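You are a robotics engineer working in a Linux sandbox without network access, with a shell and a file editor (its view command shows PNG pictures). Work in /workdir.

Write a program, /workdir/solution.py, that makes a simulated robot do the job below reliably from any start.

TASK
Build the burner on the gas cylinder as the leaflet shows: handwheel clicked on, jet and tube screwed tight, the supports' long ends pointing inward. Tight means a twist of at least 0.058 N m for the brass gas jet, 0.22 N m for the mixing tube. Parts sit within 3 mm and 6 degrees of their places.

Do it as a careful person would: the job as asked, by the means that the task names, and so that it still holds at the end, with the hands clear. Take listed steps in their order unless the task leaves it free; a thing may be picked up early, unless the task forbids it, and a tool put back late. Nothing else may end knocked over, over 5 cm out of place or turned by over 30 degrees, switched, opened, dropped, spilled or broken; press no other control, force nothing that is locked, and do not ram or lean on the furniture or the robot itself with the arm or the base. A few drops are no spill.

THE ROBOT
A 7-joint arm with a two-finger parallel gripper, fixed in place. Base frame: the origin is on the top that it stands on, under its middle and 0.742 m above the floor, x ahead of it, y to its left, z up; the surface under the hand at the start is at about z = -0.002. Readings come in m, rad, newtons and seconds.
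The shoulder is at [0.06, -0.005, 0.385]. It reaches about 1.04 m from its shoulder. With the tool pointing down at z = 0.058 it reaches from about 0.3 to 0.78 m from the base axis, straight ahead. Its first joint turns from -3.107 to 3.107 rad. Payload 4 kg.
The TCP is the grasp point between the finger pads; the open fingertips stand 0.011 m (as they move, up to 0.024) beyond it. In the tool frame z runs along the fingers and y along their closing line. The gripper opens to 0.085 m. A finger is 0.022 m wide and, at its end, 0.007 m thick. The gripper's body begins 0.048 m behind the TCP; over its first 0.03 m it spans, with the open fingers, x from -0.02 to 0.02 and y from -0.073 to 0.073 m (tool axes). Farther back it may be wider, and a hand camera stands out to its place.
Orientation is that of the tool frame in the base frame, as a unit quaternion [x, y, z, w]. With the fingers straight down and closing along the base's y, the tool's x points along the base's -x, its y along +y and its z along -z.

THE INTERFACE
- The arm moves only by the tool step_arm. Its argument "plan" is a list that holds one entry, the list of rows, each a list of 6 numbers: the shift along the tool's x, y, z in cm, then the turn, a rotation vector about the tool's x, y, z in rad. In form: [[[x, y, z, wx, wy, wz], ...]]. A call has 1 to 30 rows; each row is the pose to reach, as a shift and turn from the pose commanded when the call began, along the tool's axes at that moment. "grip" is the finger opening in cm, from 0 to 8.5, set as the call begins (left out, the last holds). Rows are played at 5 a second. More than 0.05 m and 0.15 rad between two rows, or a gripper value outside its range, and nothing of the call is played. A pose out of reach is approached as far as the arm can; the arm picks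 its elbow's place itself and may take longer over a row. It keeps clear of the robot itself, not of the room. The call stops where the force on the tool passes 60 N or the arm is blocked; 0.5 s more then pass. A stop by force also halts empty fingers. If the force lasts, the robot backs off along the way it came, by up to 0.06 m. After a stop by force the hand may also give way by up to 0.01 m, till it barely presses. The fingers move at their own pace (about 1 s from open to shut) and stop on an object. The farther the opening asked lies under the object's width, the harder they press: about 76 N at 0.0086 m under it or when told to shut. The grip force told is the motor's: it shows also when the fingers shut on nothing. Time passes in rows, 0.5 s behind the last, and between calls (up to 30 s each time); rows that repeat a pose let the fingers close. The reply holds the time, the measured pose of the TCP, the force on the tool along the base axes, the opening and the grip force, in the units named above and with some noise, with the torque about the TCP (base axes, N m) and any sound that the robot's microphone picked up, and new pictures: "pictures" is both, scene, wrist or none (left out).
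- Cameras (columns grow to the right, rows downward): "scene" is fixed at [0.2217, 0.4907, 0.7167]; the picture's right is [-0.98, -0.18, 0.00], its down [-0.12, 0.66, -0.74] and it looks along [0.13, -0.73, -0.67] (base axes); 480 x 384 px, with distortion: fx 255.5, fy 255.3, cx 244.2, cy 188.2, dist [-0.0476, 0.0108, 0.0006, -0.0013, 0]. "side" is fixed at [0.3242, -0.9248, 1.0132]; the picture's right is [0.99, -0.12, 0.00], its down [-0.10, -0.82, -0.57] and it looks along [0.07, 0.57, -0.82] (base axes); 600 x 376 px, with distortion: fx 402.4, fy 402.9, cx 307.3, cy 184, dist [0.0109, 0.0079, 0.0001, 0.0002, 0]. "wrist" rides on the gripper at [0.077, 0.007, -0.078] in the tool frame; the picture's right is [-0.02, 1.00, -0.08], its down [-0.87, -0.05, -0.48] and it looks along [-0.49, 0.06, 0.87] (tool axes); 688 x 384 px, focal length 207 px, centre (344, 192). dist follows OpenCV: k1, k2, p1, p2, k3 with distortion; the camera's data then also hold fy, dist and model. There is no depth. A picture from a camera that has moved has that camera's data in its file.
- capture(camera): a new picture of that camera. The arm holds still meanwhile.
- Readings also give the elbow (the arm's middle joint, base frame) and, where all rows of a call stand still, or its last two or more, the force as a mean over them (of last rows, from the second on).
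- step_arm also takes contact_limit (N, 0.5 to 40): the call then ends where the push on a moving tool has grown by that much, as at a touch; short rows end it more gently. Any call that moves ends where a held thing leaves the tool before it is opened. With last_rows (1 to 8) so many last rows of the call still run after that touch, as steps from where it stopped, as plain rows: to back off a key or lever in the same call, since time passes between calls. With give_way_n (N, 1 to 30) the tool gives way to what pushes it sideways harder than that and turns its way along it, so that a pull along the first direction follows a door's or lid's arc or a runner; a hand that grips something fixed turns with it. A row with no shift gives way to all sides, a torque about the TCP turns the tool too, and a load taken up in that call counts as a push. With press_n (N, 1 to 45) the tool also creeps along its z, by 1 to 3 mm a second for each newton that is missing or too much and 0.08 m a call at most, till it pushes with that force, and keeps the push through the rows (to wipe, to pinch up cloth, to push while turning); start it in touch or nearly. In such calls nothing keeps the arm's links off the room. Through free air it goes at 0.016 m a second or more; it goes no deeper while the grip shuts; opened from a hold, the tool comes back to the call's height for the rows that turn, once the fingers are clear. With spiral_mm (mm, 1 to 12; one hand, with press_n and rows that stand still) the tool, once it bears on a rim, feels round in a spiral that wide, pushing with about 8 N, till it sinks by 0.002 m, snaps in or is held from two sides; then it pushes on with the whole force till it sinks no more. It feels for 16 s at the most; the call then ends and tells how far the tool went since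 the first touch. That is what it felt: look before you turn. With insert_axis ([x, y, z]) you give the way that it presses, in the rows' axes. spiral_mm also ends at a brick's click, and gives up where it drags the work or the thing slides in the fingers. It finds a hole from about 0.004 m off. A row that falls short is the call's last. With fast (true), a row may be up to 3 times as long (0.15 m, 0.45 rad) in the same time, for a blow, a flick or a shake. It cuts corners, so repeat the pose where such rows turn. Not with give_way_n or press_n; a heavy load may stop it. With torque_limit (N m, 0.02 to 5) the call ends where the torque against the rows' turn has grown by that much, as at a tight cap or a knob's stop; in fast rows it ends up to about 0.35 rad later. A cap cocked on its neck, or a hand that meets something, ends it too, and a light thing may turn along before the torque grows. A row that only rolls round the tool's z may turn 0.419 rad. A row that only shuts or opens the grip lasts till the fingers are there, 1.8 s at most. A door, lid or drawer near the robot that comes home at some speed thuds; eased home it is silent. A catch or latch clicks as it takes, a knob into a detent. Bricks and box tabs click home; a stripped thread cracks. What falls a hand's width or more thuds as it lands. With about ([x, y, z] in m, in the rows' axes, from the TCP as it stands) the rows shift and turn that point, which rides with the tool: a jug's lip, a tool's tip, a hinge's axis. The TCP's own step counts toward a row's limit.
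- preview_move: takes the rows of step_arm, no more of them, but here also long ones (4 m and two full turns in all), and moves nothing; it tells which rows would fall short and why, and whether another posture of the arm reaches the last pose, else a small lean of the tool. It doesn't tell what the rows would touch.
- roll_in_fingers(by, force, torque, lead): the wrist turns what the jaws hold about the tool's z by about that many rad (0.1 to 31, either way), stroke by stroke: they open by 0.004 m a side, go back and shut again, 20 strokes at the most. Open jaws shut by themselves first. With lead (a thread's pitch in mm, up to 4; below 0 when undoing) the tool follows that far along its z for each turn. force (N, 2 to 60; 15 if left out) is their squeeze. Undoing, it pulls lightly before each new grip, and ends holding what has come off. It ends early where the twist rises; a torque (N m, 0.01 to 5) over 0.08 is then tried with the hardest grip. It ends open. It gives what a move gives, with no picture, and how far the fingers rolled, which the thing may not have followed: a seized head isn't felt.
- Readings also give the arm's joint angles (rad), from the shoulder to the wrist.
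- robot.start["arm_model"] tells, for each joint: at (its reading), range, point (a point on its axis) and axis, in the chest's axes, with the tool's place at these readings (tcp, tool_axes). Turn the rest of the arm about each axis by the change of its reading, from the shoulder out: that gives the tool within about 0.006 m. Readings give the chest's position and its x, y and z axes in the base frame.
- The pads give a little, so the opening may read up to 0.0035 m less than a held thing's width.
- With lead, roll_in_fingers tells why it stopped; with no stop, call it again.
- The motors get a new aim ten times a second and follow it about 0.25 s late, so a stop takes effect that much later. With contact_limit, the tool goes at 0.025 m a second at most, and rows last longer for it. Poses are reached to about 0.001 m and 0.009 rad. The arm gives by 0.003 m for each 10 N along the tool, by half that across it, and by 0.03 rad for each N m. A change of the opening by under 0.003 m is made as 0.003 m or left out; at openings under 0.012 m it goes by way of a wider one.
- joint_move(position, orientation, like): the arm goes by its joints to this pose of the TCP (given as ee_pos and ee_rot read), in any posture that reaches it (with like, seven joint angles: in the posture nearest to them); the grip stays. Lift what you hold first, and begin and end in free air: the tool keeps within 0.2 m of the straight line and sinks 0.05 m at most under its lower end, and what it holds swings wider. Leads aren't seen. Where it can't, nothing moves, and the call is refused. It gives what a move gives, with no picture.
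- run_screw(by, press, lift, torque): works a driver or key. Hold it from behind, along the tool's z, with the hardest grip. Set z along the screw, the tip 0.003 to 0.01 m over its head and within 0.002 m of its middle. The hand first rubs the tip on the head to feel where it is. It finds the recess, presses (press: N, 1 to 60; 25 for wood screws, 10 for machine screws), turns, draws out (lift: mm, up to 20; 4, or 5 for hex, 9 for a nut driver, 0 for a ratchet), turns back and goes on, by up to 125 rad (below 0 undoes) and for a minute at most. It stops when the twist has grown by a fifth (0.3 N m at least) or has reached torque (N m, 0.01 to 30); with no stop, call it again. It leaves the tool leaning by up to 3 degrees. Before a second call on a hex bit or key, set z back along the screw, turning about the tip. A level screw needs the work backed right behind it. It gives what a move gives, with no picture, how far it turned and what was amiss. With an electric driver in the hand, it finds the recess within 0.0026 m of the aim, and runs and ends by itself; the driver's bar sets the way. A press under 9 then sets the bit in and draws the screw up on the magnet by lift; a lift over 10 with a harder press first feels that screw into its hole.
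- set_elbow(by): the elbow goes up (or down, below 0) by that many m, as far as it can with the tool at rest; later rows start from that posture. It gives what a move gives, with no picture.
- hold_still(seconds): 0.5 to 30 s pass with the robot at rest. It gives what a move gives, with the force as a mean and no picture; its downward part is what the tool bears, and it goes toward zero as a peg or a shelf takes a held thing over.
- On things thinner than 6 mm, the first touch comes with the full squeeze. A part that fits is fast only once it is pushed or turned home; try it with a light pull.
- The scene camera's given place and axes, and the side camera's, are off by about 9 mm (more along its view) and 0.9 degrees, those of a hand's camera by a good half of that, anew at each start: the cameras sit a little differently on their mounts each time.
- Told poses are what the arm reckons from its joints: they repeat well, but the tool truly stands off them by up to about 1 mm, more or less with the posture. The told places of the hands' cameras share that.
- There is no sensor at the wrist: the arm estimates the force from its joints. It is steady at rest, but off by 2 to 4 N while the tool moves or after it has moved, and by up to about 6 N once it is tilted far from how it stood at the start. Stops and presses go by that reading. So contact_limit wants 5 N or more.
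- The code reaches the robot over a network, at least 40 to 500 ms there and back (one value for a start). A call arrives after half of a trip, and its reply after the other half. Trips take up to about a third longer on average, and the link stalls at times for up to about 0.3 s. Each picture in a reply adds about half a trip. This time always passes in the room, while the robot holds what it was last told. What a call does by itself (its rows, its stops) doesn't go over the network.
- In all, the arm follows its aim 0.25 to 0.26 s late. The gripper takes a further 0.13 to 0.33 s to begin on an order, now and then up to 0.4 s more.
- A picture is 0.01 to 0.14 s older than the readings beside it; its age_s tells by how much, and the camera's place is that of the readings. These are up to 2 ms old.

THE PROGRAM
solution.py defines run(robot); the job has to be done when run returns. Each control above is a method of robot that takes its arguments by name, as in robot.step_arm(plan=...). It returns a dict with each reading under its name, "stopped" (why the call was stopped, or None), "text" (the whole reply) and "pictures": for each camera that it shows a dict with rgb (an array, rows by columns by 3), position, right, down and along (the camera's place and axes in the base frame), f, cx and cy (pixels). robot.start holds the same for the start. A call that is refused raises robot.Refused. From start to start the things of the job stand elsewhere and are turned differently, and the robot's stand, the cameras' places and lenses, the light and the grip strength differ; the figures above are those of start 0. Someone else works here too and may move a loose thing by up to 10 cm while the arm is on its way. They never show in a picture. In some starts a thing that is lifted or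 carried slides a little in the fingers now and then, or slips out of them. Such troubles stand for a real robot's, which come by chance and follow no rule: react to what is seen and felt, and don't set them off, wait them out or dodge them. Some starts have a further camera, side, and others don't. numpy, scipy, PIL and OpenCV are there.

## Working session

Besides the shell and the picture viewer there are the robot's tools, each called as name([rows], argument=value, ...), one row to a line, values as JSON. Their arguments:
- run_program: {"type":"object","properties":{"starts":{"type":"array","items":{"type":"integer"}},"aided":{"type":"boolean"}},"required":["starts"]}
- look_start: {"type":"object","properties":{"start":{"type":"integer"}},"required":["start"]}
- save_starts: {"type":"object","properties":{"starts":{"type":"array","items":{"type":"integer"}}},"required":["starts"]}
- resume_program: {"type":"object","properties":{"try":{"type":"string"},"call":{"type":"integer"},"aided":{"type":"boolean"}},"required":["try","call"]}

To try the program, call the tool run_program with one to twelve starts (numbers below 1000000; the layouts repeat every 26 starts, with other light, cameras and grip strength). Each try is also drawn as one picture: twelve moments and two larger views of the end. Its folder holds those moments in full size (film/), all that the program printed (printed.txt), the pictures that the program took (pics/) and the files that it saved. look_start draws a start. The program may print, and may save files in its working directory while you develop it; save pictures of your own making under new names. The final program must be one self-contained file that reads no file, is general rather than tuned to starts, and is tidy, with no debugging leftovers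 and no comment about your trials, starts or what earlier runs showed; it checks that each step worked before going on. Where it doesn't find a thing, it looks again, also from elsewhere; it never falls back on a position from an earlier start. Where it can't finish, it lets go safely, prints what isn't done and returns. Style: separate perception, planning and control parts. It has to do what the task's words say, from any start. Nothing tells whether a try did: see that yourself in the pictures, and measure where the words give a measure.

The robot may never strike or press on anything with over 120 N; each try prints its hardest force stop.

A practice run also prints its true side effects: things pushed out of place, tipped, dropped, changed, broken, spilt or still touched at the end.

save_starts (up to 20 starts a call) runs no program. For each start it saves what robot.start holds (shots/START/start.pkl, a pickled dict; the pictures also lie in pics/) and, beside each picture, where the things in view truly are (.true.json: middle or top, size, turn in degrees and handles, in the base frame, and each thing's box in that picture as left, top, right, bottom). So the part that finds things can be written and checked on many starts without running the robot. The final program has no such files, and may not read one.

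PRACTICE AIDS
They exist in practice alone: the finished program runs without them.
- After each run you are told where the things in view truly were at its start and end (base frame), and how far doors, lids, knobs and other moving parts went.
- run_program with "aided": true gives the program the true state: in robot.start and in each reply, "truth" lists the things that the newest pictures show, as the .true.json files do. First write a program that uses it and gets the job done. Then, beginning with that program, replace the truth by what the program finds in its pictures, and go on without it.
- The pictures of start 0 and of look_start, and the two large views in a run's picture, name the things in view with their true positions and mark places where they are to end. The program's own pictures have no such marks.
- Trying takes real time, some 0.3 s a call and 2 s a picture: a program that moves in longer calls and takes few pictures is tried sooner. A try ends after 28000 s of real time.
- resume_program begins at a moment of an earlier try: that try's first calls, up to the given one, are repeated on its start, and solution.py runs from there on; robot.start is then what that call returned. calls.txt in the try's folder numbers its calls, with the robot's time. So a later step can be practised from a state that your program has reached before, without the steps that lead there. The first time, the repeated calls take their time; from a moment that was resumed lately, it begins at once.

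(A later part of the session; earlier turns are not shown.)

View /workdir/dev/v.png

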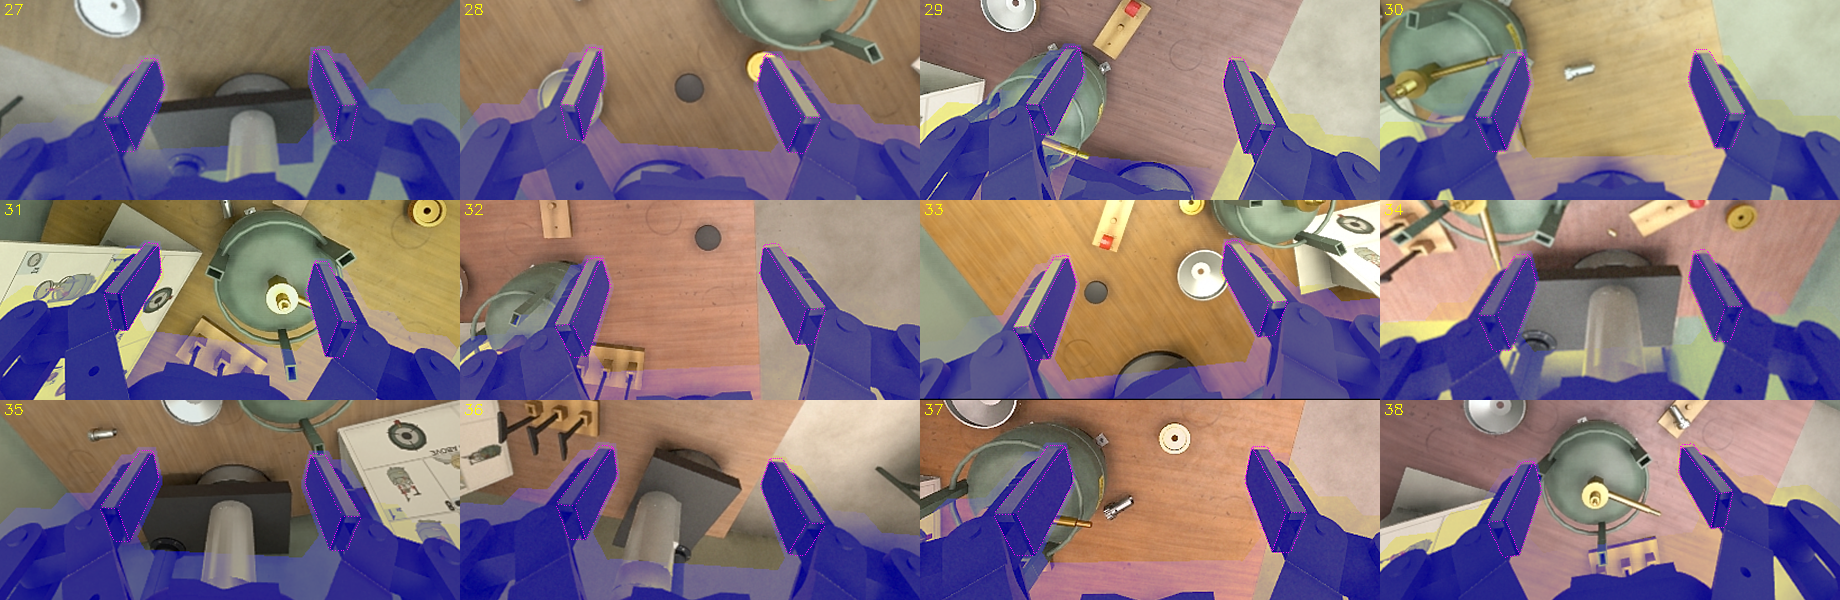

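```bash
cd /workdir && ls -la . src dev runs && cat src/a_head.py src/b_solids.py
```

```text
.:
total 48
drwxr-xr-x  8 agent agent 4096 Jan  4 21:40 .
drwxr-xr-x 22 root  root  4096 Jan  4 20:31 ..
drwxr-xr-x  2 agent agent 4096 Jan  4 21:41 dev
drwxr-xr-x  2 agent agent 4096 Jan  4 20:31 pics
drwxr-xr-x 30 agent agent 4096 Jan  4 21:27 runs
drwxr-xr-x 28 agent agent 4096 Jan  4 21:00 shots
-rw-r--r--  1 agent agent 9504 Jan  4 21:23 solution.py
drwxr-xr-x  2 agent agent 4096 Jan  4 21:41 src
drwxr-xr-x  3 agent agent 4096 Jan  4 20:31 start0

dev:
total 28232
drwxr-xr-x 2 agent agent    4096 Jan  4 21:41 .
drwxr-xr-x 8 agent agent    4096 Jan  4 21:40 ..
-rw-r--r-- 1 agent agent    2227 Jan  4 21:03 base0.py
-rw-r--r-- 1 agent agent    2268 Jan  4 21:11 base1.py
-rw-r--r-- 1 agent agent     947 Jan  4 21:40 c1.py
-rw-r--r-- 1 agent agent     256 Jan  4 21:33 corr0.npy
-rw-r--r-- 1 agent agent     604 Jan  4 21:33 cyl0.pkl
-rw-r--r-- 1 agent agent    1618 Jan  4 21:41 lib.py
-rw-r--r-- 1 agent agent    2606 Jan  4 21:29 m1.py
-rw-r--r-- 1 agent agent     849 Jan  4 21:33 m2.py
-rw-r--r-- 1 agent agent    3539 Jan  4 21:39 m3.py
-rw-r--r-- 1 agent agent 2454861 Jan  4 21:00 m_scene0.png
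-rw-r--r-- 1 agent agent 2456959 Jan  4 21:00 m_scene1.png
-rw-r--r-- 1 agent agent 2188152 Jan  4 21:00 m_scene2.png
-rw-r--r-- 1 agent agent 2895192 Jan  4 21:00 m_side0.png
-rw-r--r-- 1 agent agent 2808673 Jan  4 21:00 m_side1.png
-rw-r--r-- 1 agent agent 2684174 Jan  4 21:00 m_side2.png
-rw-r--r-- 1 agent agent 3406860 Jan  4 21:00 m_wrist0.png
-rw-r--r-- 1 agent agent 3399954 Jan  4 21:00 m_wrist1.png
-rw-r--r-- 1 agent agent 2852301 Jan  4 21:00 m_wrist2.png
-rw-r--r-- 1 agent agent    5203 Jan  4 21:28 meas.py
-rw-r--r-- 1 agent agent     830 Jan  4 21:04 mont.py
-rw-r--r-- 1 agent agent     616 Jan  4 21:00 survey.py
-rw-r--r-- 1 agent agent   25229 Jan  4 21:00 survey.txt
-rw-r--r-- 1 agent agent     538 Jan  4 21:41 t1.py
-rw-r--r-- 1 agent agent     608 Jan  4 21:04 tri.py
-rw-r--r-- 1 agent agent 1584863 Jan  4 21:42 v.png
-rw-r--r-- 1 agent agent 2059354 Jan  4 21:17 v2.png

runs:
total 120
drwxr-xr-x 30 agent agent 4096 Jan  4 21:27 .
drwxr-xr-x  8 agent agent 4096 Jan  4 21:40 ..
drwxr-xr-x  3 agent agent 4096 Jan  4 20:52 002_start1
drwxr-xr-x  4 agent agent 4096 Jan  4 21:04 004_start0
drwxr-xr-x  4 agent agent 4096 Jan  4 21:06 005_start0
drwxr-xr-x  4 agent agent 4096 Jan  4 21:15 006_start0
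drwxr-xr-x  4 agent agent 4096 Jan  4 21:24 007_start27
drwxr-xr-x  4 agent agent 4096 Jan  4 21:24 007_start28
drwxr-xr-x  4 agent agent 4096 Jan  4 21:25 007_start29
drwxr-xr-x  4 agent agent 4096 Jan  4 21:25 007_start30
drwxr-xr-x  4 agent agent 4096 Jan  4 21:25 007_start31
drwxr-xr-x  4 agent agent 4096 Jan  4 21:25 007_start32
drwxr-xr-x  4 agent agent 4096 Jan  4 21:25 007_start33
drwxr-xr-x  4 agent agent 4096 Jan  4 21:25 007_start34
drwxr-xr-x  4 agent agent 4096 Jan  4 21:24 007_start35
drwxr-xr-x  4 agent agent 4096 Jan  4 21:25 007_start36
drwxr-xr-x  4 agent agent 4096 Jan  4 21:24 007_start37
drwxr-xr-x  4 agent agent 4096 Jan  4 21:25 007_start38
drwxr-xr-x  4 agent agent 4096 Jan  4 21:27 008_start39
drwxr-xr-x  4 agent agent 4096 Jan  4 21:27 008_start40
drwxr-xr-x  4 agent agent 4096 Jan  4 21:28 008_start41
drwxr-xr-x  4 agent agent 4096 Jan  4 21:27 008_start42
drwxr-xr-x  4 agent agent 4096 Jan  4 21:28 008_start43
drwxr-xr-x  4 agent agent 4096 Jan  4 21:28 008_start44
drwxr-xr-x  4 agent agent 4096 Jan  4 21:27 008_start45
drwxr-xr-x  4 agent agent 4096 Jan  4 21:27 008_start46
drwxr-xr-x  4 agent agent 4096 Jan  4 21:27 008_start47
drwxr-xr-x  4 agent agent 4096 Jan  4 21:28 008_start48
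drwxr-xr-x  4 agent agent 4096 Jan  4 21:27 008_start49
drwxr-xr-x  4 agent agent 4096 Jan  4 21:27 008_start50

src:
total 44
drwxr-xr-x 2 agent agent  4096 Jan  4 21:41 .
drwxr-xr-x 8 agent agent  4096 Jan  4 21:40 ..
-rw-r--r-- 1 agent agent  2947 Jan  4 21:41 a_head.py
-rw-r--r-- 1 agent agent  6174 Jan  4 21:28 b_solids.py
-rw-r--r-- 1 agent agent  4960 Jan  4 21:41 c_things.py
-rw-r--r-- 1 agent agent 11764 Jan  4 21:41 d_views.py
-rw-r--r-- 1 agent agent  3760 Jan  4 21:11 k_kin.py
"""Builds the picnic burner on its gas cylinder.

The file has five parts: geometry (small helpers and the shapes of the things), perception
(finding and measuring things with the wrist camera), planning (postures, clearances, grasps),
control (moving the arm) and the job itself. Lengths are in metres and angles in radians;
poses are 4 x 4 matrices in the base frame unless their name says otherwise.
"""
import functools
import itertools

import cv2
import numpy as np
from scipy import ndimage
from scipy.linalg import expm
from scipy.spatial.transform import Rotation

# ======================================================================================
# Geometry
# ======================================================================================

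MM = 0.001
DEG = np.pi / 180
EX, EY, EZ = np.eye(3)


def norm(v):
    return np.linalg.norm(v, axis=-1)


def unit(v):
    v = np.asarray(v, float)
    return v / np.maximum(norm(v), 1e-12)[..., None]


def wrap(angle):
    return (angle + np.pi) % (2 * np.pi) - np.pi


def heading(angle):
    """The level unit vector at this angle from the x axis."""
    return np.array([np.cos(angle), np.sin(angle), 0.0])


def azimuth(v):
    return np.arctan2(v[1], v[0])


def angle_between(a, b):
    return np.arccos(np.clip(unit(a) @ unit(b), -1, 1))


def rotation(vector):
    return cv2.Rodrigues(np.asarray(vector, float))[0]


def rotation_vector(matrix):
    return Rotation.from_matrix(matrix).as_rotvec()


def pose(position=(0, 0, 0), axes=None):
    result = np.eye(4)
    result[:3, 3] = position
    if axes is not None:
        result[:3, :3] = axes
    return result


def axes_from(z, x_hint):
    """Right-handed axes with the given z, and x as near to the hint as can be."""
    z = unit(z)
    y = unit(np.cross(z, x_hint))
    return np.column_stack([np.cross(y, z), y, z])


def inverse(frame):
    return pose(-frame[:3, :3].T @ frame[:3, 3], frame[:3, :3].T)


def apply(frame, points):
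    return np.asarray(points, float) @ frame[:3, :3].T + frame[:3, 3]


def shifted(frame, offset):
    return pose(frame[:3, 3] + offset, frame[:3, :3])


def turned(frame, vector, about=None):
    """The frame turned by a rotation vector about a point (its own origin if left out)."""
    about = frame[:3, 3] if about is None else about
    turn = rotation(vector)
    return pose(about + turn @ (frame[:3, 3] - about), turn @ frame[:3, :3])


def difference(start, end):
    """The shift and the rotation vector that lead from one pose to another."""
    return end[:3, 3] - start[:3, 3], rotation_vector(end[:3, :3] @ start[:3, :3].T)


def straight_path(start, end, step, turn_step):
    """Evenly spaced poses after start, up to and including end."""
    shift, turn = difference(start, end)
    count = int(np.ceil(max(norm(shift) / step, norm(turn) / turn_step, 1)))
    return [shifted(turned(start, turn * k / count), shift * k / count) for k in range(1, count + 1)]


SKIN = 0.2 * MM  # solids are this much smaller for sight tests, so that they don't hide their own edges


def inset(polygon, by):
    """A counter-clockwise polygon with its sides moved inward."""
    sides = unit(np.roll(polygon, -1, axis=0) - polygon)
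    inward = np.column_stack([-sides[:, 1], sides[:, 0]])
    before = np.roll(inward, 1, axis=0)
    return polygon + by * (inward + before) / (1 + np.sum(inward * before, axis=1))[:, None]


def line_samples(start, end, spacing):
    """Points along a line, short of its ends, with the line's direction."""
    count = max(1, int(round(norm(end - start) / spacing)))
    share = (np.arange(count) + 1) / (count + 1)
    return start + share[:, None] * (end - start), np.tile(unit(end - start), (count, 1))


class Turned:
    """A solid of revolution about z. The profile is (radius, height) in mm, counter-clockwise."""

    def __init__(self, profile, place=None, smooth=()):
        self.profile = np.array(profile, float) * MM
        self.place = np.eye(4) if place is None else place
        self.smooth = smooth
        self.core = inset(self.profile, SKIN)
        self.core[self.profile[:, 0] == 0, 0] = 0

    def edges(self, eye, spacing):
        """The rims, and the lines along which the walls turn away from the eye."""
        for k, (radius, height) in enumerate(self.profile):
            if radius > 0 and k not in self.smooth:
                angles = np.linspace(0, 2 * np.pi, max(8, int(2 * np.pi * radius / spacing)), endpoint=False)
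                cos, sin = np.cos(angles), np.sin(angles)
                yield (np.column_stack([radius * cos, radius * sin, height + 0 * cos]),
                       np.column_stack([-sin, cos, 0 * cos]))
        for (r0, z0), (r1, z1) in zip(self.profile, np.roll(self.profile, -1, axis=0)):
            if z1 - z0 < SKIN:
                continue
            cosine = (r0 + (r1 - r0) / (z1 - z0) * (eye[2] - z0)) / max(norm(eye[:2]), 1e-9)
            for side in (1, -1) if abs(cosine) < 1 else ():
                outward = heading(azimuth(eye) + side * np.arccos(cosine))
                yield line_samples(r0 * outward + z0 * EZ, r1 * outward + z1 * EZ, spacing)

    def hides(self, points, eye):
        """Which of the lines from the points to the eye pass through the solid."""
        (r0, z0), (dr, dz) = self.core.T, (np.roll(self.core, -1, axis=0) - self.core).T
        start, way = points[:, None, :], (eye - points)[:, None, :]
        level, slope = dz * r0 + dr * (start[..., 2] - z0), dr * way[..., 2]
        a = dz ** 2 * np.sum(way[..., :2] ** 2, -1) - slope ** 2
        b = dz ** 2 * np.sum(start[..., :2] * way[..., :2], -1) - level * slope
        c = dz ** 2 * np.sum(start[..., :2] ** 2, -1) - level ** 2
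        root = np.sqrt(np.maximum(b * b - a * c, 0))
        hidden = np.zeros(len(points), bool)
        for side in (1, -1):
            share = (side * root - b) / np.where(np.abs(a) < 1e-30, 1e-30, a)
            hit = start + share[..., None] * way
            r, z = norm(hit[..., :2]) - r0, hit[..., 2] - z0
            along = (r * dr + z * dz) / (dr ** 2 + dz ** 2)
            on_wall = (np.abs(r * dz - z * dr) < 1e-6 * np.hypot(dr, dz)) & (along >= 0) & (along <= 1)
            hidden |= np.any(on_wall & (share > 0) & (share < 1), axis=1)
        return hidden


class Prism:
    """A convex outline in x and y (mm, counter-clockwise), drawn out between two heights."""

    def __init__(self, outline, bottom, top, place=None, plain=()):
        self.outline = np.array(outline, float) * MM
        self.heights = bottom * MM, top * MM
        self.place = np.eye(4) if place is None else place
        self.plain = plain
        sides = unit(np.roll(self.outline, -1, axis=0) - self.outline)
        self.normals = np.vstack([np.column_stack([sides[:, 1], -sides[:, 0], 0 * sides[:, 0]]), EZ, -EZ])
        self.offsets = np.r_[np.sum(self.normals[:-2, :2] * self.outline, axis=1), top * MM, -bottom * MM]

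    def edges(self, eye, spacing):
        for k, (a, b) in enumerate(zip(self.outline, np.roll(self.outline, -1, axis=0))):
            yield line_samples(np.r_[a, self.heights[0]], np.r_[a, self.heights[1]], spacing)
            for height in () if k in self.plain else self.heights:
                yield line_samples(np.r_[a, height], np.r_[b, height], spacing)

    def hides(self, points, eye):
        room = self.offsets - SKIN - points @ self.normals.T
        rate = (eye - points) @ self.normals.T
        share = room / np.where(np.abs(rate) < 1e-12, 1e-12, rate)
        return np.where(rate < 0, share, 0).max(axis=1) < np.where(rate >= 0, share, 1).min(axis=1)


class Mouth:
    """The outline (mm) of an opening in a level face."""

    def __init__(self, outline, height, place=None):
        self.corners = np.array([(x, y, height) for x, y in outline]) * MM
        self.place = np.eye(4) if place is None else place

    def edges(self, eye, spacing):
        return [line_samples(a, b, spacing) for a, b in zip(self.corners, np.roll(self.corners, -1, axis=0))]

    def hides(self, points, eye):
        return np.zeros(len(points), bool)


class Shape:
    """A rigid thing made of solids, which knows the edges that it shows to an eye."""

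    def __init__(self, *solids):
        self.solids = solids

    def hides(self, points, eye):
        hidden = np.zeros(len(points), bool)
        for solid in self.solids:
            local = inverse(solid.place)
            hidden |= solid.hides(apply(local, points), apply(local, eye))
        return hidden

    def edges(self, eye, spacing):
        """Points on the visible edges, and the edges' directions there."""
        points, directions = [], []
        for solid in self.solids:
            for p, d in solid.edges(apply(inverse(solid.place), eye), spacing):
                points.append(apply(solid.place, p))
                directions.append(d @ solid.place[:3, :3].T)
        points, directions = np.vstack(points), np.vstack(directions)
        shown = ~self.hides(points, eye)
        return points[shown], directions[shown]


def rectangle(x0, x1, y0, y1):
    return [(x0, y0), (x1, y0), (x1, y1), (x0, y1)]
```

```bash
cd /workdir && cat src/c_things.py src/k_kin.py
```

```text
# The kit's measures at its nominal size; the actual size is measured on the cylinder.
# The valve's frame sits on top of its flange, with x along the spindle.
FLANGE_HEIGHT = 184.0
BOSS_TOP = 15.3
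STUD_TOP = 23.5
SPINDLE_LEVEL = -21.07
SPINDLE_TIP = 110.3
POST_RADIUS = 86.8
POST_TOP = 9.8
POST_ANGLES = (60 * DEG, 180 * DEG, -60 * DEG)
BOARD_TOP = 11.5
SPINDLE = pose(SPINDLE_LEVEL * MM * EZ, axes_from(EX, EZ))
POSTS = [pose(POST_RADIUS * MM * heading(angle), rotation(angle * EZ)) for angle in POST_ANGLES]
UPRIGHT_SHEET = pose(axes=axes_from(-EY, EX))

POST_SOLIDS = [solid for post in POSTS for solid in (
    Prism(rectangle(-10, 10, -6.22, 6.22), -45, POST_TOP, post),
    Mouth(rectangle(-8.2, 8.2, -4.18, 4.18), POST_TOP, post))]
VALVE = Shape(
    Turned([(0, -5.66), (18.48, -5.66), (18.48, 0), (7.55, 0), (7.55, 14), (6.6, BOSS_TOP), (2.95, BOSS_TOP),
            (2.95, 22.5), (2.1, STUD_TOP), (0, STUD_TOP)], smooth=(4, 6, 7)),
    Turned([(0, 16), (5.4, 16), (5.4, 89.3), (3.6, 89.3), (3.6, 108.8), (2.3, SPINDLE_TIP), (0, SPINDLE_TIP)],
           SPINDLE, smooth=(1, 3, 4)),
    *POST_SOLIDS)
CYLINDER = Shape(
    Turned([(0, -184), (105, -184), (105, -178), (94, -160), (96, -90), (92, -50), (84, -48), (15, -36),
            (15, -6), (0, -6)]),
    *VALVE.solids)
BOARD = Shape(
    Prism(rectangle(-72.6, 72.6, -31.1, 31.1), 0, BOARD_TOP),
    Turned([(0, BOARD_TOP), (7, BOARD_TOP), (7, 25), (0, 25)]),
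    Turned([(0, BOARD_TOP), (2.7, BOARD_TOP), (2.7, 18), (0, 18)], pose(-46 * MM * EX)))
SOCKET = Shape(Prism(rectangle(-58, 58, -29, 29), 0, BOARD_TOP), Prism(rectangle(-13, 13, -10, 10), BOARD_TOP, 39))
ROBOT_BASE = Shape(Prism(rectangle(-125, 125, -150, 150), 50, 100), Turned([(0, 0), (115, 0), (115, 50), (0, 50)]))


class Part:
    """A loose part. Its frame sits in the middle of the end that goes on first, with z toward the other end.

    rests lists the ways it lies: how far its z rises from level, and the height of its middle in mm.
    """

    def __init__(self, name, shape, radius, length, cue, rests):
        self.name, self.shape, self.cue, self.rests = name, shape, cue, rests
        self.radius, self.length = radius * MM, length * MM


WHEEL = Part("handwheel", Shape(Turned(
    [(0, 12), (4.2, 12), (4.2, 0), (15.85, 0), (15.85, 13.4), (15.5, 21.8), (13, 24), (0, 24)], smooth=(1, 5))),
    15.85, 24, "red", [(0, 27.6)])
JET = Part("gas jet", Shape(Turned(
    [(0, 8), (3.3, 8), (3.3, 0), (7.05, 0), (7.05, 9.2), (7.05, 13.1), (2.4, 17), (0, 17)], smooth=(1,))),
    7.05, 17, "brass", [(0, 7.0)])
SHIELD = Part("wind shield", Shape(Turned(
    [(8.2, 0), (22, 0), (62.8, 11.8), (62.8, 25.4), (59.6, 25.4), (59.6, 14.5), (23.2, 3.2), (8.2, 3.2)])),
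    62.8, 25.4, "steel", [(90 * DEG, 12.7)])
TUBE = Part("mixing tube", Shape(Turned(
    [(8, 0), (15.2, 0), (15.2, 10), (11.6, 10), (11.6, 52.7), (8, 52.7)])),
    11.6, 52.7, "steel", [(-4 * DEG, 13.7)])
HEAD = Part("burner head", Shape(Turned(
    [(12.2, 0), (17, 0), (17, 12), (28, 13.6), (28, 27.3), (21.45, 27.3), (21.45, 21.4), (6.3, 21.4), (6.3, 15),
     (12.2, 15)])),
    28, 27.3, "brass", [(90 * DEG, 13.65)])
CAP = Part("burner cap", Shape(Turned(
    [(0, 0), (20.5, 0), (20.5, 6), (27.8, 6), (27.8, 14.3), (0, 16.4)])),
    27.8, 16.4, "black", [(90 * DEG, 8.2)])
SUPPORT = Part("pan support", Shape(
    Prism(rectangle(-6.35, 6.35, 0, 93.2), -2.95, 2.95, UPRIGHT_SHEET, plain=(2,)),
    Prism([(-50.2, 106), (-50.2, 101.3), (-33.5, 93.2), (11.8, 93.2), (21.2, 98.8), (21.2, 106)],
          -2.95, 2.95, UPRIGHT_SHEET)),
    36, 106, "black", [(90 * DEG, 66)])


def fingertip(gap):
    """How far the fingertips stand beyond the TCP at this opening."""
    return np.sqrt(0.05715 ** 2 - (gap / 2 - 0.0045) ** 2) - 0.0328


def pads(gap):
    """The two finger pads, in the tool frame."""
    inner, tip = gap / 2 / MM - 0.2, fingertip(gap) / MM
    return Shape(Prism(rectangle(-10.2, 11, inner, inner + 7), tip - 37, tip),
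                 Prism(rectangle(-10.2, 11, -inner - 7, -inner), tip - 37, tip))


def corners(low, high):
    return np.array(list(itertools.product(*zip(low, high))), float)


def finger_hulls(gap):
    """Corner points of convex bodies that cover the fingers and the palm, in the tool frame."""
    inner, tip = gap / 2 / MM, fingertip(gap) / MM
    hulls = [corners((-11, inner, tip - 42), (11, inner + 7, tip)),
             corners((-8, inner, tip - 45), (8, inner + 15, tip - 3)),
             np.vstack([corners((-18, inner, tip - 50), (18, inner + 16, tip - 38)),
                        corners((-20, 4, -75), (20, 22, -65))]),
             np.vstack([corners((-14, inner + 5, tip - 55), (14, inner + 33, tip - 42)),
                        corners((-14, 20, -80), (14, 58 + 0.3 * inner, tip - 78))])]
    palm = np.vstack([corners((-20, -20, -60), (20, 20, -48)), corners((-32, -38, -78), (32, 38, -68))])
    return [hull * MM * (1, side, 1) for hull in hulls for side in (1, -1)] + [palm * MM]


class Kinematics:
    """The arm's chain, built from the model that the robot reports."""

    def __init__(self, start):
        model = start["arm_model"]
        chest = np.array(start["chest position"])
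        self.rest = np.array(model["at"])
        self.low, self.high = np.array(model["range"]).T
        self.points = np.array(model["point"]) + chest
        self.axes = unit(model["axis"])
        tool_axes = Rotation.from_matrix(np.array(model["tool_axes"]).T).as_matrix()
        self.tool = pose(np.array(model["tcp"]) + chest, tool_axes)
        self.shoulder = self.points[1]
        self.upper_arm = norm(self.points[3] - self.points[1])
        self.forearm = norm(self.points[5] - self.points[3])
        self.hand = norm(self.tool[:3, 3] - self.points[5])

    def chain(self, joints):
        """The tool's pose, and a point on each joint's axis with its direction."""
        turn, shift = np.eye(3), np.zeros(3)
        points, axes = np.empty((7, 3)), np.empty((7, 3))
        for k in range(7):
            points[k], axes[k] = turn @ self.points[k] + shift, turn @ self.axes[k]
            turn = turn @ rotation(self.axes[k] * (joints[k] - self.rest[k]))
            shift = points[k] - turn @ self.points[k]
        return pose(shift, turn) @ self.tool, points, axes

    def solve(self, target, seed, free=(1, 1, 1, 1, 1, 1, 1)):
        """The joint angles near the seed that reach the target, or None."""
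        joints = np.array(seed, float)
        for _ in range(25):
            tool, points, axes = self.chain(joints)
            shift, turn = difference(tool, target)
            error = np.r_[shift, 0.3 * turn]
            if norm(error) < 0.3 * MM:
                return joints
            jacobian = np.vstack([np.cross(axes, tool[:3, 3] - points).T, 0.3 * axes.T]) * free
            step = jacobian.T @ np.linalg.solve(jacobian @ jacobian.T + 1e-5 * np.eye(6), error)
            joints += step * min(1.0, 0.5 / np.abs(step).max())
        return None

    def margin(self, joints):
        """How far the joints are from the nearest end of their ranges."""
        return min((joints - self.low).min(), (self.high - joints).min())

    def elbow_angle(self, target):
        """The bend of the elbow that the target asks for, or None beyond its range."""
        reach = norm(target[:3, 3] - self.hand * target[:3, 2] - self.shoulder)
        cosine = (reach ** 2 - self.upper_arm ** 2 - self.forearm ** 2) / (2 * self.upper_arm * self.forearm)
        return np.arccos(cosine) if np.cos(self.high[3] - 0.04) < cosine < np.cos(0.35) else None

    def postures(self, target):
        """The elbow-up postures that reach the target, one for each way the wrist can bend."""
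        elbow = self.elbow_angle(target)
        if elbow is None:
            return []
        wrist = target[:3, 3] - self.hand * target[:3, 2] - self.shoulder
        lean = np.arctan2(norm(wrist[:2]), wrist[2]) - np.arctan2(
            self.forearm * np.sin(elbow), self.upper_arm + self.forearm * np.cos(elbow))
        found = []
        for side in (1, -1):
            joints = np.array([azimuth(wrist), lean, 0, elbow, 0, 0, 0])
            tool, _, axes = self.chain(joints)
            hinge = side * unit(np.cross(tool[:3, 2], target[:3, 2]))
            joints[4] = np.arctan2(np.cross(axes[5], hinge) @ axes[4], axes[5] @ hinge)
            joints[5] = side * angle_between(tool[:3, 2], target[:3, 2])
            tool, _, axes = self.chain(joints)
            joints[6] = difference(tool, target)[1] @ axes[6]
            joints = self.solve(target, joints, free=(1, 1, 0, 1, 1, 1, 1))
            if joints is not None and self.margin(wrap(joints)) > 0.03:
                found.append(wrap(joints))
        return found
```

```bash
cd /workdir && cat src/d_views.py dev/lib.py dev/t1.py
```

```text
# ======================================================================================
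# Perception
# ======================================================================================

EDGE_CONTRAST = 12.0  # grey levels per pixel at which an edge counts half
EDGE_BINS = 12


def tool_pose(reading):
    return pose(reading["ee_pos"], Rotation.from_quat(reading["ee_rot"]).as_matrix())


def camera_pose(picture):
    axes = np.column_stack([picture["right"], picture["down"], picture["along"]])
    return pose(picture["position"], Rotation.from_matrix(axes).as_matrix())


def sized(frame, scale):
    return frame @ np.diag([scale, scale, scale, 1.0])


def blur(image, sigma):
    return cv2.GaussianBlur(image.astype(np.float32), (0, 0), sigma)


class Camera:
    """Where the wrist camera sits on the hand: as told, and as measured."""

    def __init__(self, reading, picture):
        self.told_mount = inverse(tool_pose(reading)) @ camera_pose(picture)
        self.mount = self.told_mount.copy()


class View:
    """One picture of the wrist camera."""

    def __init__(self, picture, camera, gap):
        self.camera, self.gap = camera, gap
        self.tool = camera_pose(picture) @ inverse(camera.told_mount)
        self.focal = picture["f"]
        self.centre = np.array([picture["cx"], picture["cy"]]) - 0.5
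        self.rgb = np.asarray(picture["rgb"])
        self.size = np.array(self.rgb.shape[1::-1])

    @property
    def pose(self):
        return self.tool @ self.camera.mount

    @property
    def eye(self):
        return self.pose[:3, 3]

    def vivid(self):
        """The picture with its colours doubled, so that things stand out from grain and shadows."""
        colours = self.rgb.astype(np.float32)
        return 2 * colours - colours.mean(axis=2, keepdims=True)

    def tones(self):
        """Per pixel, as logarithms: red over green, green over blue, and brightness."""
        red, green, blue = np.log(blur(self.rgb, 0.7) + 8).transpose(2, 0, 1)
        return np.dstack([red - green, green - blue, (red + green + blue) / 3])

    def edge_maps(self):
        """How much of an edge each pixel shows (0 to 255), for each direction of the edge's normal."""
        smooth = blur(self.vivid, 0.6)
        gx, gy = (cv2.Sobel(smooth, cv2.CV_32F, *order) / 8 for order in ((1, 0), (0, 1)))
        xx, xy, yy = (gx * gx).sum(axis=2), (gx * gy).sum(axis=2), (gy * gy).sum(axis=2)
        maps = []
        for angle in np.arange(EDGE_BINS) * 2 * np.pi / EDGE_BINS:
            across = np.maximum((xx - yy) * np.cos(angle) + 2 * xy * np.sin(angle), 0)
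            maps.append(blur(255 * across ** 2 / (xx + yy + 1e-3) / (xx + yy + EDGE_CONTRAST ** 2), 0.6))
        return np.array(maps).astype(np.uint8)

    def open_sight(self):
        """The pixels that the hand doesn't cover."""
        return ~self.cover([apply(self.tool, hull) for hull in finger_hulls(self.gap)])

    def cover(self, hulls):
        """The pixels covered by convex bodies, with a small margin."""
        mask = np.zeros(self.size[::-1], np.uint8)
        for hull in hulls:
            ahead = hull[(hull - self.eye) @ self.pose[:3, 2] > 5 * MM]
            if len(ahead) >= 3:
                cv2.fillConvexPoly(mask, cv2.convexHull(np.round(self.project(ahead)).astype(np.int32)), 1)
        return cv2.dilate(mask, np.ones((5, 5), np.uint8)) > 0

    def project(self, points):
        local = apply(inverse(self.pose), points)
        return local[..., :2] / np.maximum(local[..., 2:], 1e-4) * self.focal + self.centre

    def cells(self, pixels):
        """Row and column indices of the pixels, clamped to the picture."""
        index = np.round(np.clip(pixels, 0, self.size - 1)).astype(int)
        return index[..., 1], index[..., 0]

    def shows(self, pixels):
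        return np.all((pixels > 3) & (pixels < self.size - 4), axis=-1) & self.open_sight[self.cells(pixels)]

    def outline(self, shape, frame, spacing=2.5):
        """Points on a shape's visible edges, about so many pixels apart, with their pixels and normals."""
        pixel = norm(self.eye - frame[:3, 3]) / self.focal
        points, directions = shape.edges(apply(np.linalg.inv(frame), self.eye), spacing * pixel)
        points = apply(frame, points)
        pixels = self.project(points)
        along = self.project(points + pixel * directions @ frame[:3, :3].T) - pixels
        broadside = norm(along) > 0.25
        return points[broadside], pixels[broadside], unit(along[broadside, ::-1] * (1, -1))

    def nearest_edges(self, pixels, normals, window):
        """How far along each normal the likeliest edge lies, in pixels, and how clear it is (0 to 1)."""
        offsets = np.arange(-window - 1, window + 1.01, 0.25)
        across = pixels[:, None] + offsets[:, None] * normals[:, None]
        along = normals[:, None, ::-1] * (1, -1)
        profile = np.mean([cv2.remap(self.vivid, (across + k * along).astype(np.float32), None, cv2.INTER_CUBIC)
                           for k in (-1, 0, 1)], axis=0)
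        slope = 4 * norm(ndimage.gaussian_filter1d(profile, 2, axis=1, order=1))
        before, here, after, offsets = slope[:, :-2], slope[:, 1:-1], slope[:, 2:], offsets[1:-1]
        peaks = (here >= before) & (here > after) & (np.abs(offsets) <= window)
        merit = peaks * here / (here + 2 * EDGE_CONTRAST) * np.exp(-(offsets / window) ** 2)
        best = np.arange(len(pixels)), merit.argmax(axis=1)
        before, here, after = before[best], here[best], after[best]
        fine = 0.125 * np.clip((before - after) / (before - 2 * here + after - 1e-6), -1, 1)
        return offsets[best[1]] + fine, peaks[best] * here ** 2 / (here ** 2 + EDGE_CONTRAST ** 2)


def slide(direction, spread):
    """A freedom of a fit: a shift of about that spread."""
    move = np.zeros((4, 4))
    move[:3, 3] = np.asarray(direction) * spread
    return move


def swing(axis, about, spread):
    """A freedom of a fit: a turn of about that spread."""
    move = np.zeros((4, 4))
    move[:3, :3] = np.cross(np.eye(3), axis) * spread
    move[:3, 3] = -move[:3, :3] @ about
    return move


def swell(about, spread):
    """A freedom of a fit: a change of size by about that share."""
    move = np.zeros((4, 4))
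    move[:3] = np.column_stack([np.eye(3), -about]) * spread
    return move


def lattice(*spans):
    """All offsets on a grid; each span is a direction, how far to go both ways, and the step."""
    rows = [np.outer(np.arange(-round(reach / step), round(reach / step) + 1) * step, direction)
            for direction, reach, step in spans]
    return np.array([sum(shifts) for shifts in itertools.product(*rows)])


def scan(shape, frames, offsets, views, own=False):
    """Tries every frame at every offset; gives each frame's best match and its place, best first.

    own says that the shape belongs to the hand, which then doesn't count as covering it.
    """
    results = []
    for frame in frames:
        total, count = np.zeros(len(offsets)), np.zeros(len(offsets))
        for view in views:
            points, _, normals = view.outline(shape, frame, spacing=3.5)
            bins = np.round(azimuth(normals.T) / np.pi * EDGE_BINS).astype(int) % EDGE_BINS
            pixels = view.project(points + offsets[:, None])
            shown = own | view.shows(pixels)
            total += np.sum(view.edge_maps[(bins, *view.cells(pixels))] * shown, axis=1) / 255
            count += 0.7 * shown.sum(axis=1) + 0.3 * len(points)
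        match = total / np.maximum(count, 1)
        results.append((match.max(), shifted(frame, offsets[match.argmax()])))
    return sorted(results, key=lambda result: -result[0])


def edge_equations(shape, frame, view, window, moves, own=False):
    """One row for each edge point: its shift in pixels under each move, its miss, and its weight."""
    points, pixels, normals = view.outline(shape, frame)
    shown = own | view.shows(pixels)
    if not shown.any():
        return np.zeros((0, len(moves) + 2))
    points, pixels, normals = points[shown], pixels[shown], normals[shown]
    shifts = [np.sum((view.project(points + 1e-3 * apply(move, points)) - pixels) * normals, axis=1) / 1e-3
              for move in moves]
    return np.column_stack([*shifts, *view.nearest_edges(pixels, normals, window)])


def robust_step(equations, window, so_far):
    """How much of each move meets the equations best, stray edges aside; all moves tend to zero."""
    rows = np.vstack(equations)
    shifts, misses, clarity = rows[:, :-2], rows[:, -2], rows[:, -1]
    step = np.zeros(len(so_far))
    for tolerance in window * np.array([2, 1, 0.6, 0.45, 0.45, 0.45]):
        weights = clarity / (1 + ((misses - shifts @ step) / tolerance) ** 2) ** 2
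        step = np.linalg.solve(shifts.T @ (shifts * weights[:, None]) + np.eye(len(step)),
                               shifts.T @ (weights * misses) - so_far)
    return step


def fit(shape, frame, views, moves, windows=(3, 2, 1.5, 1.2)):
    """Moves the frame, within the given freedoms, until the shape's edges lie on those in the views."""
    so_far = np.zeros(len(moves))
    for window in windows:
        step = robust_step([edge_equations(shape, frame, view, window, moves) for view in views], window, so_far)
        so_far += step
        frame = expm(np.tensordot(step, moves, 1)) @ frame
    return frame


def agreement(shape, frame, views, own=False):
    """The share of the shape's visible edges that the views bear out."""
    rows = np.vstack([edge_equations(shape, frame, view, 1.5, [], own) for view in views])
    return np.sum(rows[:, 1] * np.exp(-(rows[:, 0] / 0.8) ** 2)) / (len(rows) + 8)


def calibrate(camera, views, valve=None, windows=(3, 2, 2, 1.5, 1.2, 1.2)):
    """Corrects the camera's mount on the finger pads and, if given, on the valve, whose frame it returns."""
    eye = camera.mount[:3, 3]
    mount_moves = [slide(axis, 5 * MM) for axis in np.eye(3)] + [swing(axis, eye, 0.5 * DEG) for axis in np.eye(3)]
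    valve_moves = [] if valve is None else valve_freedoms(valve)
    so_far = np.zeros(6 + len(valve_moves))
    for window in windows:
        equations = []
        for view in views:
            moves = [-view.tool @ move @ inverse(view.tool) for move in mount_moves]
            fixed = [0 * move for move in valve_moves]
            rows = edge_equations(pads(view.gap), view.tool, view, window, moves + fixed, own=True)
            rows[:, -1] /= len(views)
            equations.append(rows)
            if valve is not None:
                equations.append(edge_equations(VALVE, valve, view, window, moves + valve_moves))
        step = robust_step(equations, window, so_far)
        so_far += step
        camera.mount = expm(np.tensordot(step[:6], mount_moves, 1)) @ camera.mount
        if valve is not None:
            valve = expm(np.tensordot(step[6:], valve_moves, 1)) @ valve
    return valve


def valve_freedoms(valve):
    origin = valve[:3, 3]
    return [slide(axis, 10 * MM) for axis in np.eye(3)] + [swing(EZ, origin, 5 * DEG), swell(origin, 0.03)]


def calibrate_on_pads(camera, views):
    """A first correction of the camera's mount, from where the pads appear."""
    offsets = lattice(*[(axis, 14 * MM, 1 * MM) for axis in camera.mount[:3, :2].T],
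                      (camera.mount[:3, 2], 18 * MM, 2 * MM))
    found = []
    for view in views:
        match, frame = scan(pads(view.gap), [view.tool], offsets @ view.tool[:3, :3].T, [view], own=True)[0]
        found.append(apply(inverse(view.tool), frame[:3, 3]))
    camera.mount = shifted(camera.mount, -np.median(found, axis=0))
    calibrate(camera, views)
import glob,pickle,sys,time,os
for _f in sorted(glob.glob('/workdir/src/*.py')): exec(compile(open(_f).read(),_f,'exec'))
np.set_printoptions(precision=3,suppress=True,linewidth=200)
def loadrun(d,pat='*'):
    ws=[pickle.load(open(f,'rb')) for f in sorted(glob.glob(f'{d}/{pat}.pkl'))]
    T=ws[0]['T']; cam=Camera({'ee_pos':T[:3,3],'ee_rot':Rotation.from_matrix(T[:3,:3]).as_quat()},ws[0])
    tr={}
    for w in ws:
        for t in w.get('truth') or []: tr[(t['name'],round(t['centre'][0],2) if 'support' in t['name'] else 0,round(t['centre'][1],2) if 'support' in t['name'] else 0)]=t
    return cam,[View(w,cam,w['gap']) for w in ws],list(tr.values())
def tile(ims,cols,out='/workdir/dev/v.png'):
    ims=list(ims)
    while len(ims)%cols: ims.append(ims[0]*0)
    cv2.imwrite(out,np.vstack([np.hstack(ims[i:i+cols]) for i in range(0,len(ims),cols)]))
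def overlay(v,items,size=(480,400),pad=8,label='',mask=False,whole=False):
    P=[v.outline(s,f,2.0)[1] for s,f in items]; A=np.clip(np.vstack(P),0,v.size)
    lo,hi=(np.zeros(2),v.size) if whole else (A.min(0)-pad,A.max(0)+pad); z=min(size/(hi-lo)); c=(lo+hi)/2
    M=np.array([[z,0,size[0]/2-z*c[0]],[0,z,size[1]/2-z*c[1]]])
    src=v.rgb[:,:,::-1].copy()
    if mask: src[~v.open_sight,0]=120
    im=cv2.warpAffine(src,M,size,flags=cv2.INTER_CUBIC); im=(255*(im/255.)**0.8).astype(np.uint8)
    for pts,col in zip(P,[(255,0,255),(0,255,0),(255,255,0),(0,0,255)]*5):
        for p in np.clip(pts@M[:,:2].T+M[:,2],-9,9999): cv2.circle(im,tuple(np.round(p).astype(int)),1 if z>1.5 else 0,col,-1)
    cv2.putText(im,label,(3,14),0,0.5,(0,255,255),1); return im
from lib import *
ims=[]
for d in sorted(glob.glob('../runs/00[78]_start*')):
    cam,vs,tr=loadrun(d); t=time.time(); calibrate_on_pads(cam,vs[:4]); D=inverse(cam.told_mount)@cam.mount
    print(d[-2:],D[:3,3].round(4)/MM,(rotation_vector(D[:3,:3])/DEG).round(2),round(np.mean([agreement(pads(v.gap),v.tool,[v],True) for v in vs]),2),'start',vs[0].tool[:3,3].round(2),vs[0].tool[:3,2].round(2),round(time.time()-t,1))
    ims.append(overlay(vs[5],[(pads(vs[5].gap),vs[5].tool)],(460,200),mask=True,pad=40,label=d[-2:]))
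tile(ims[:12],4)
```

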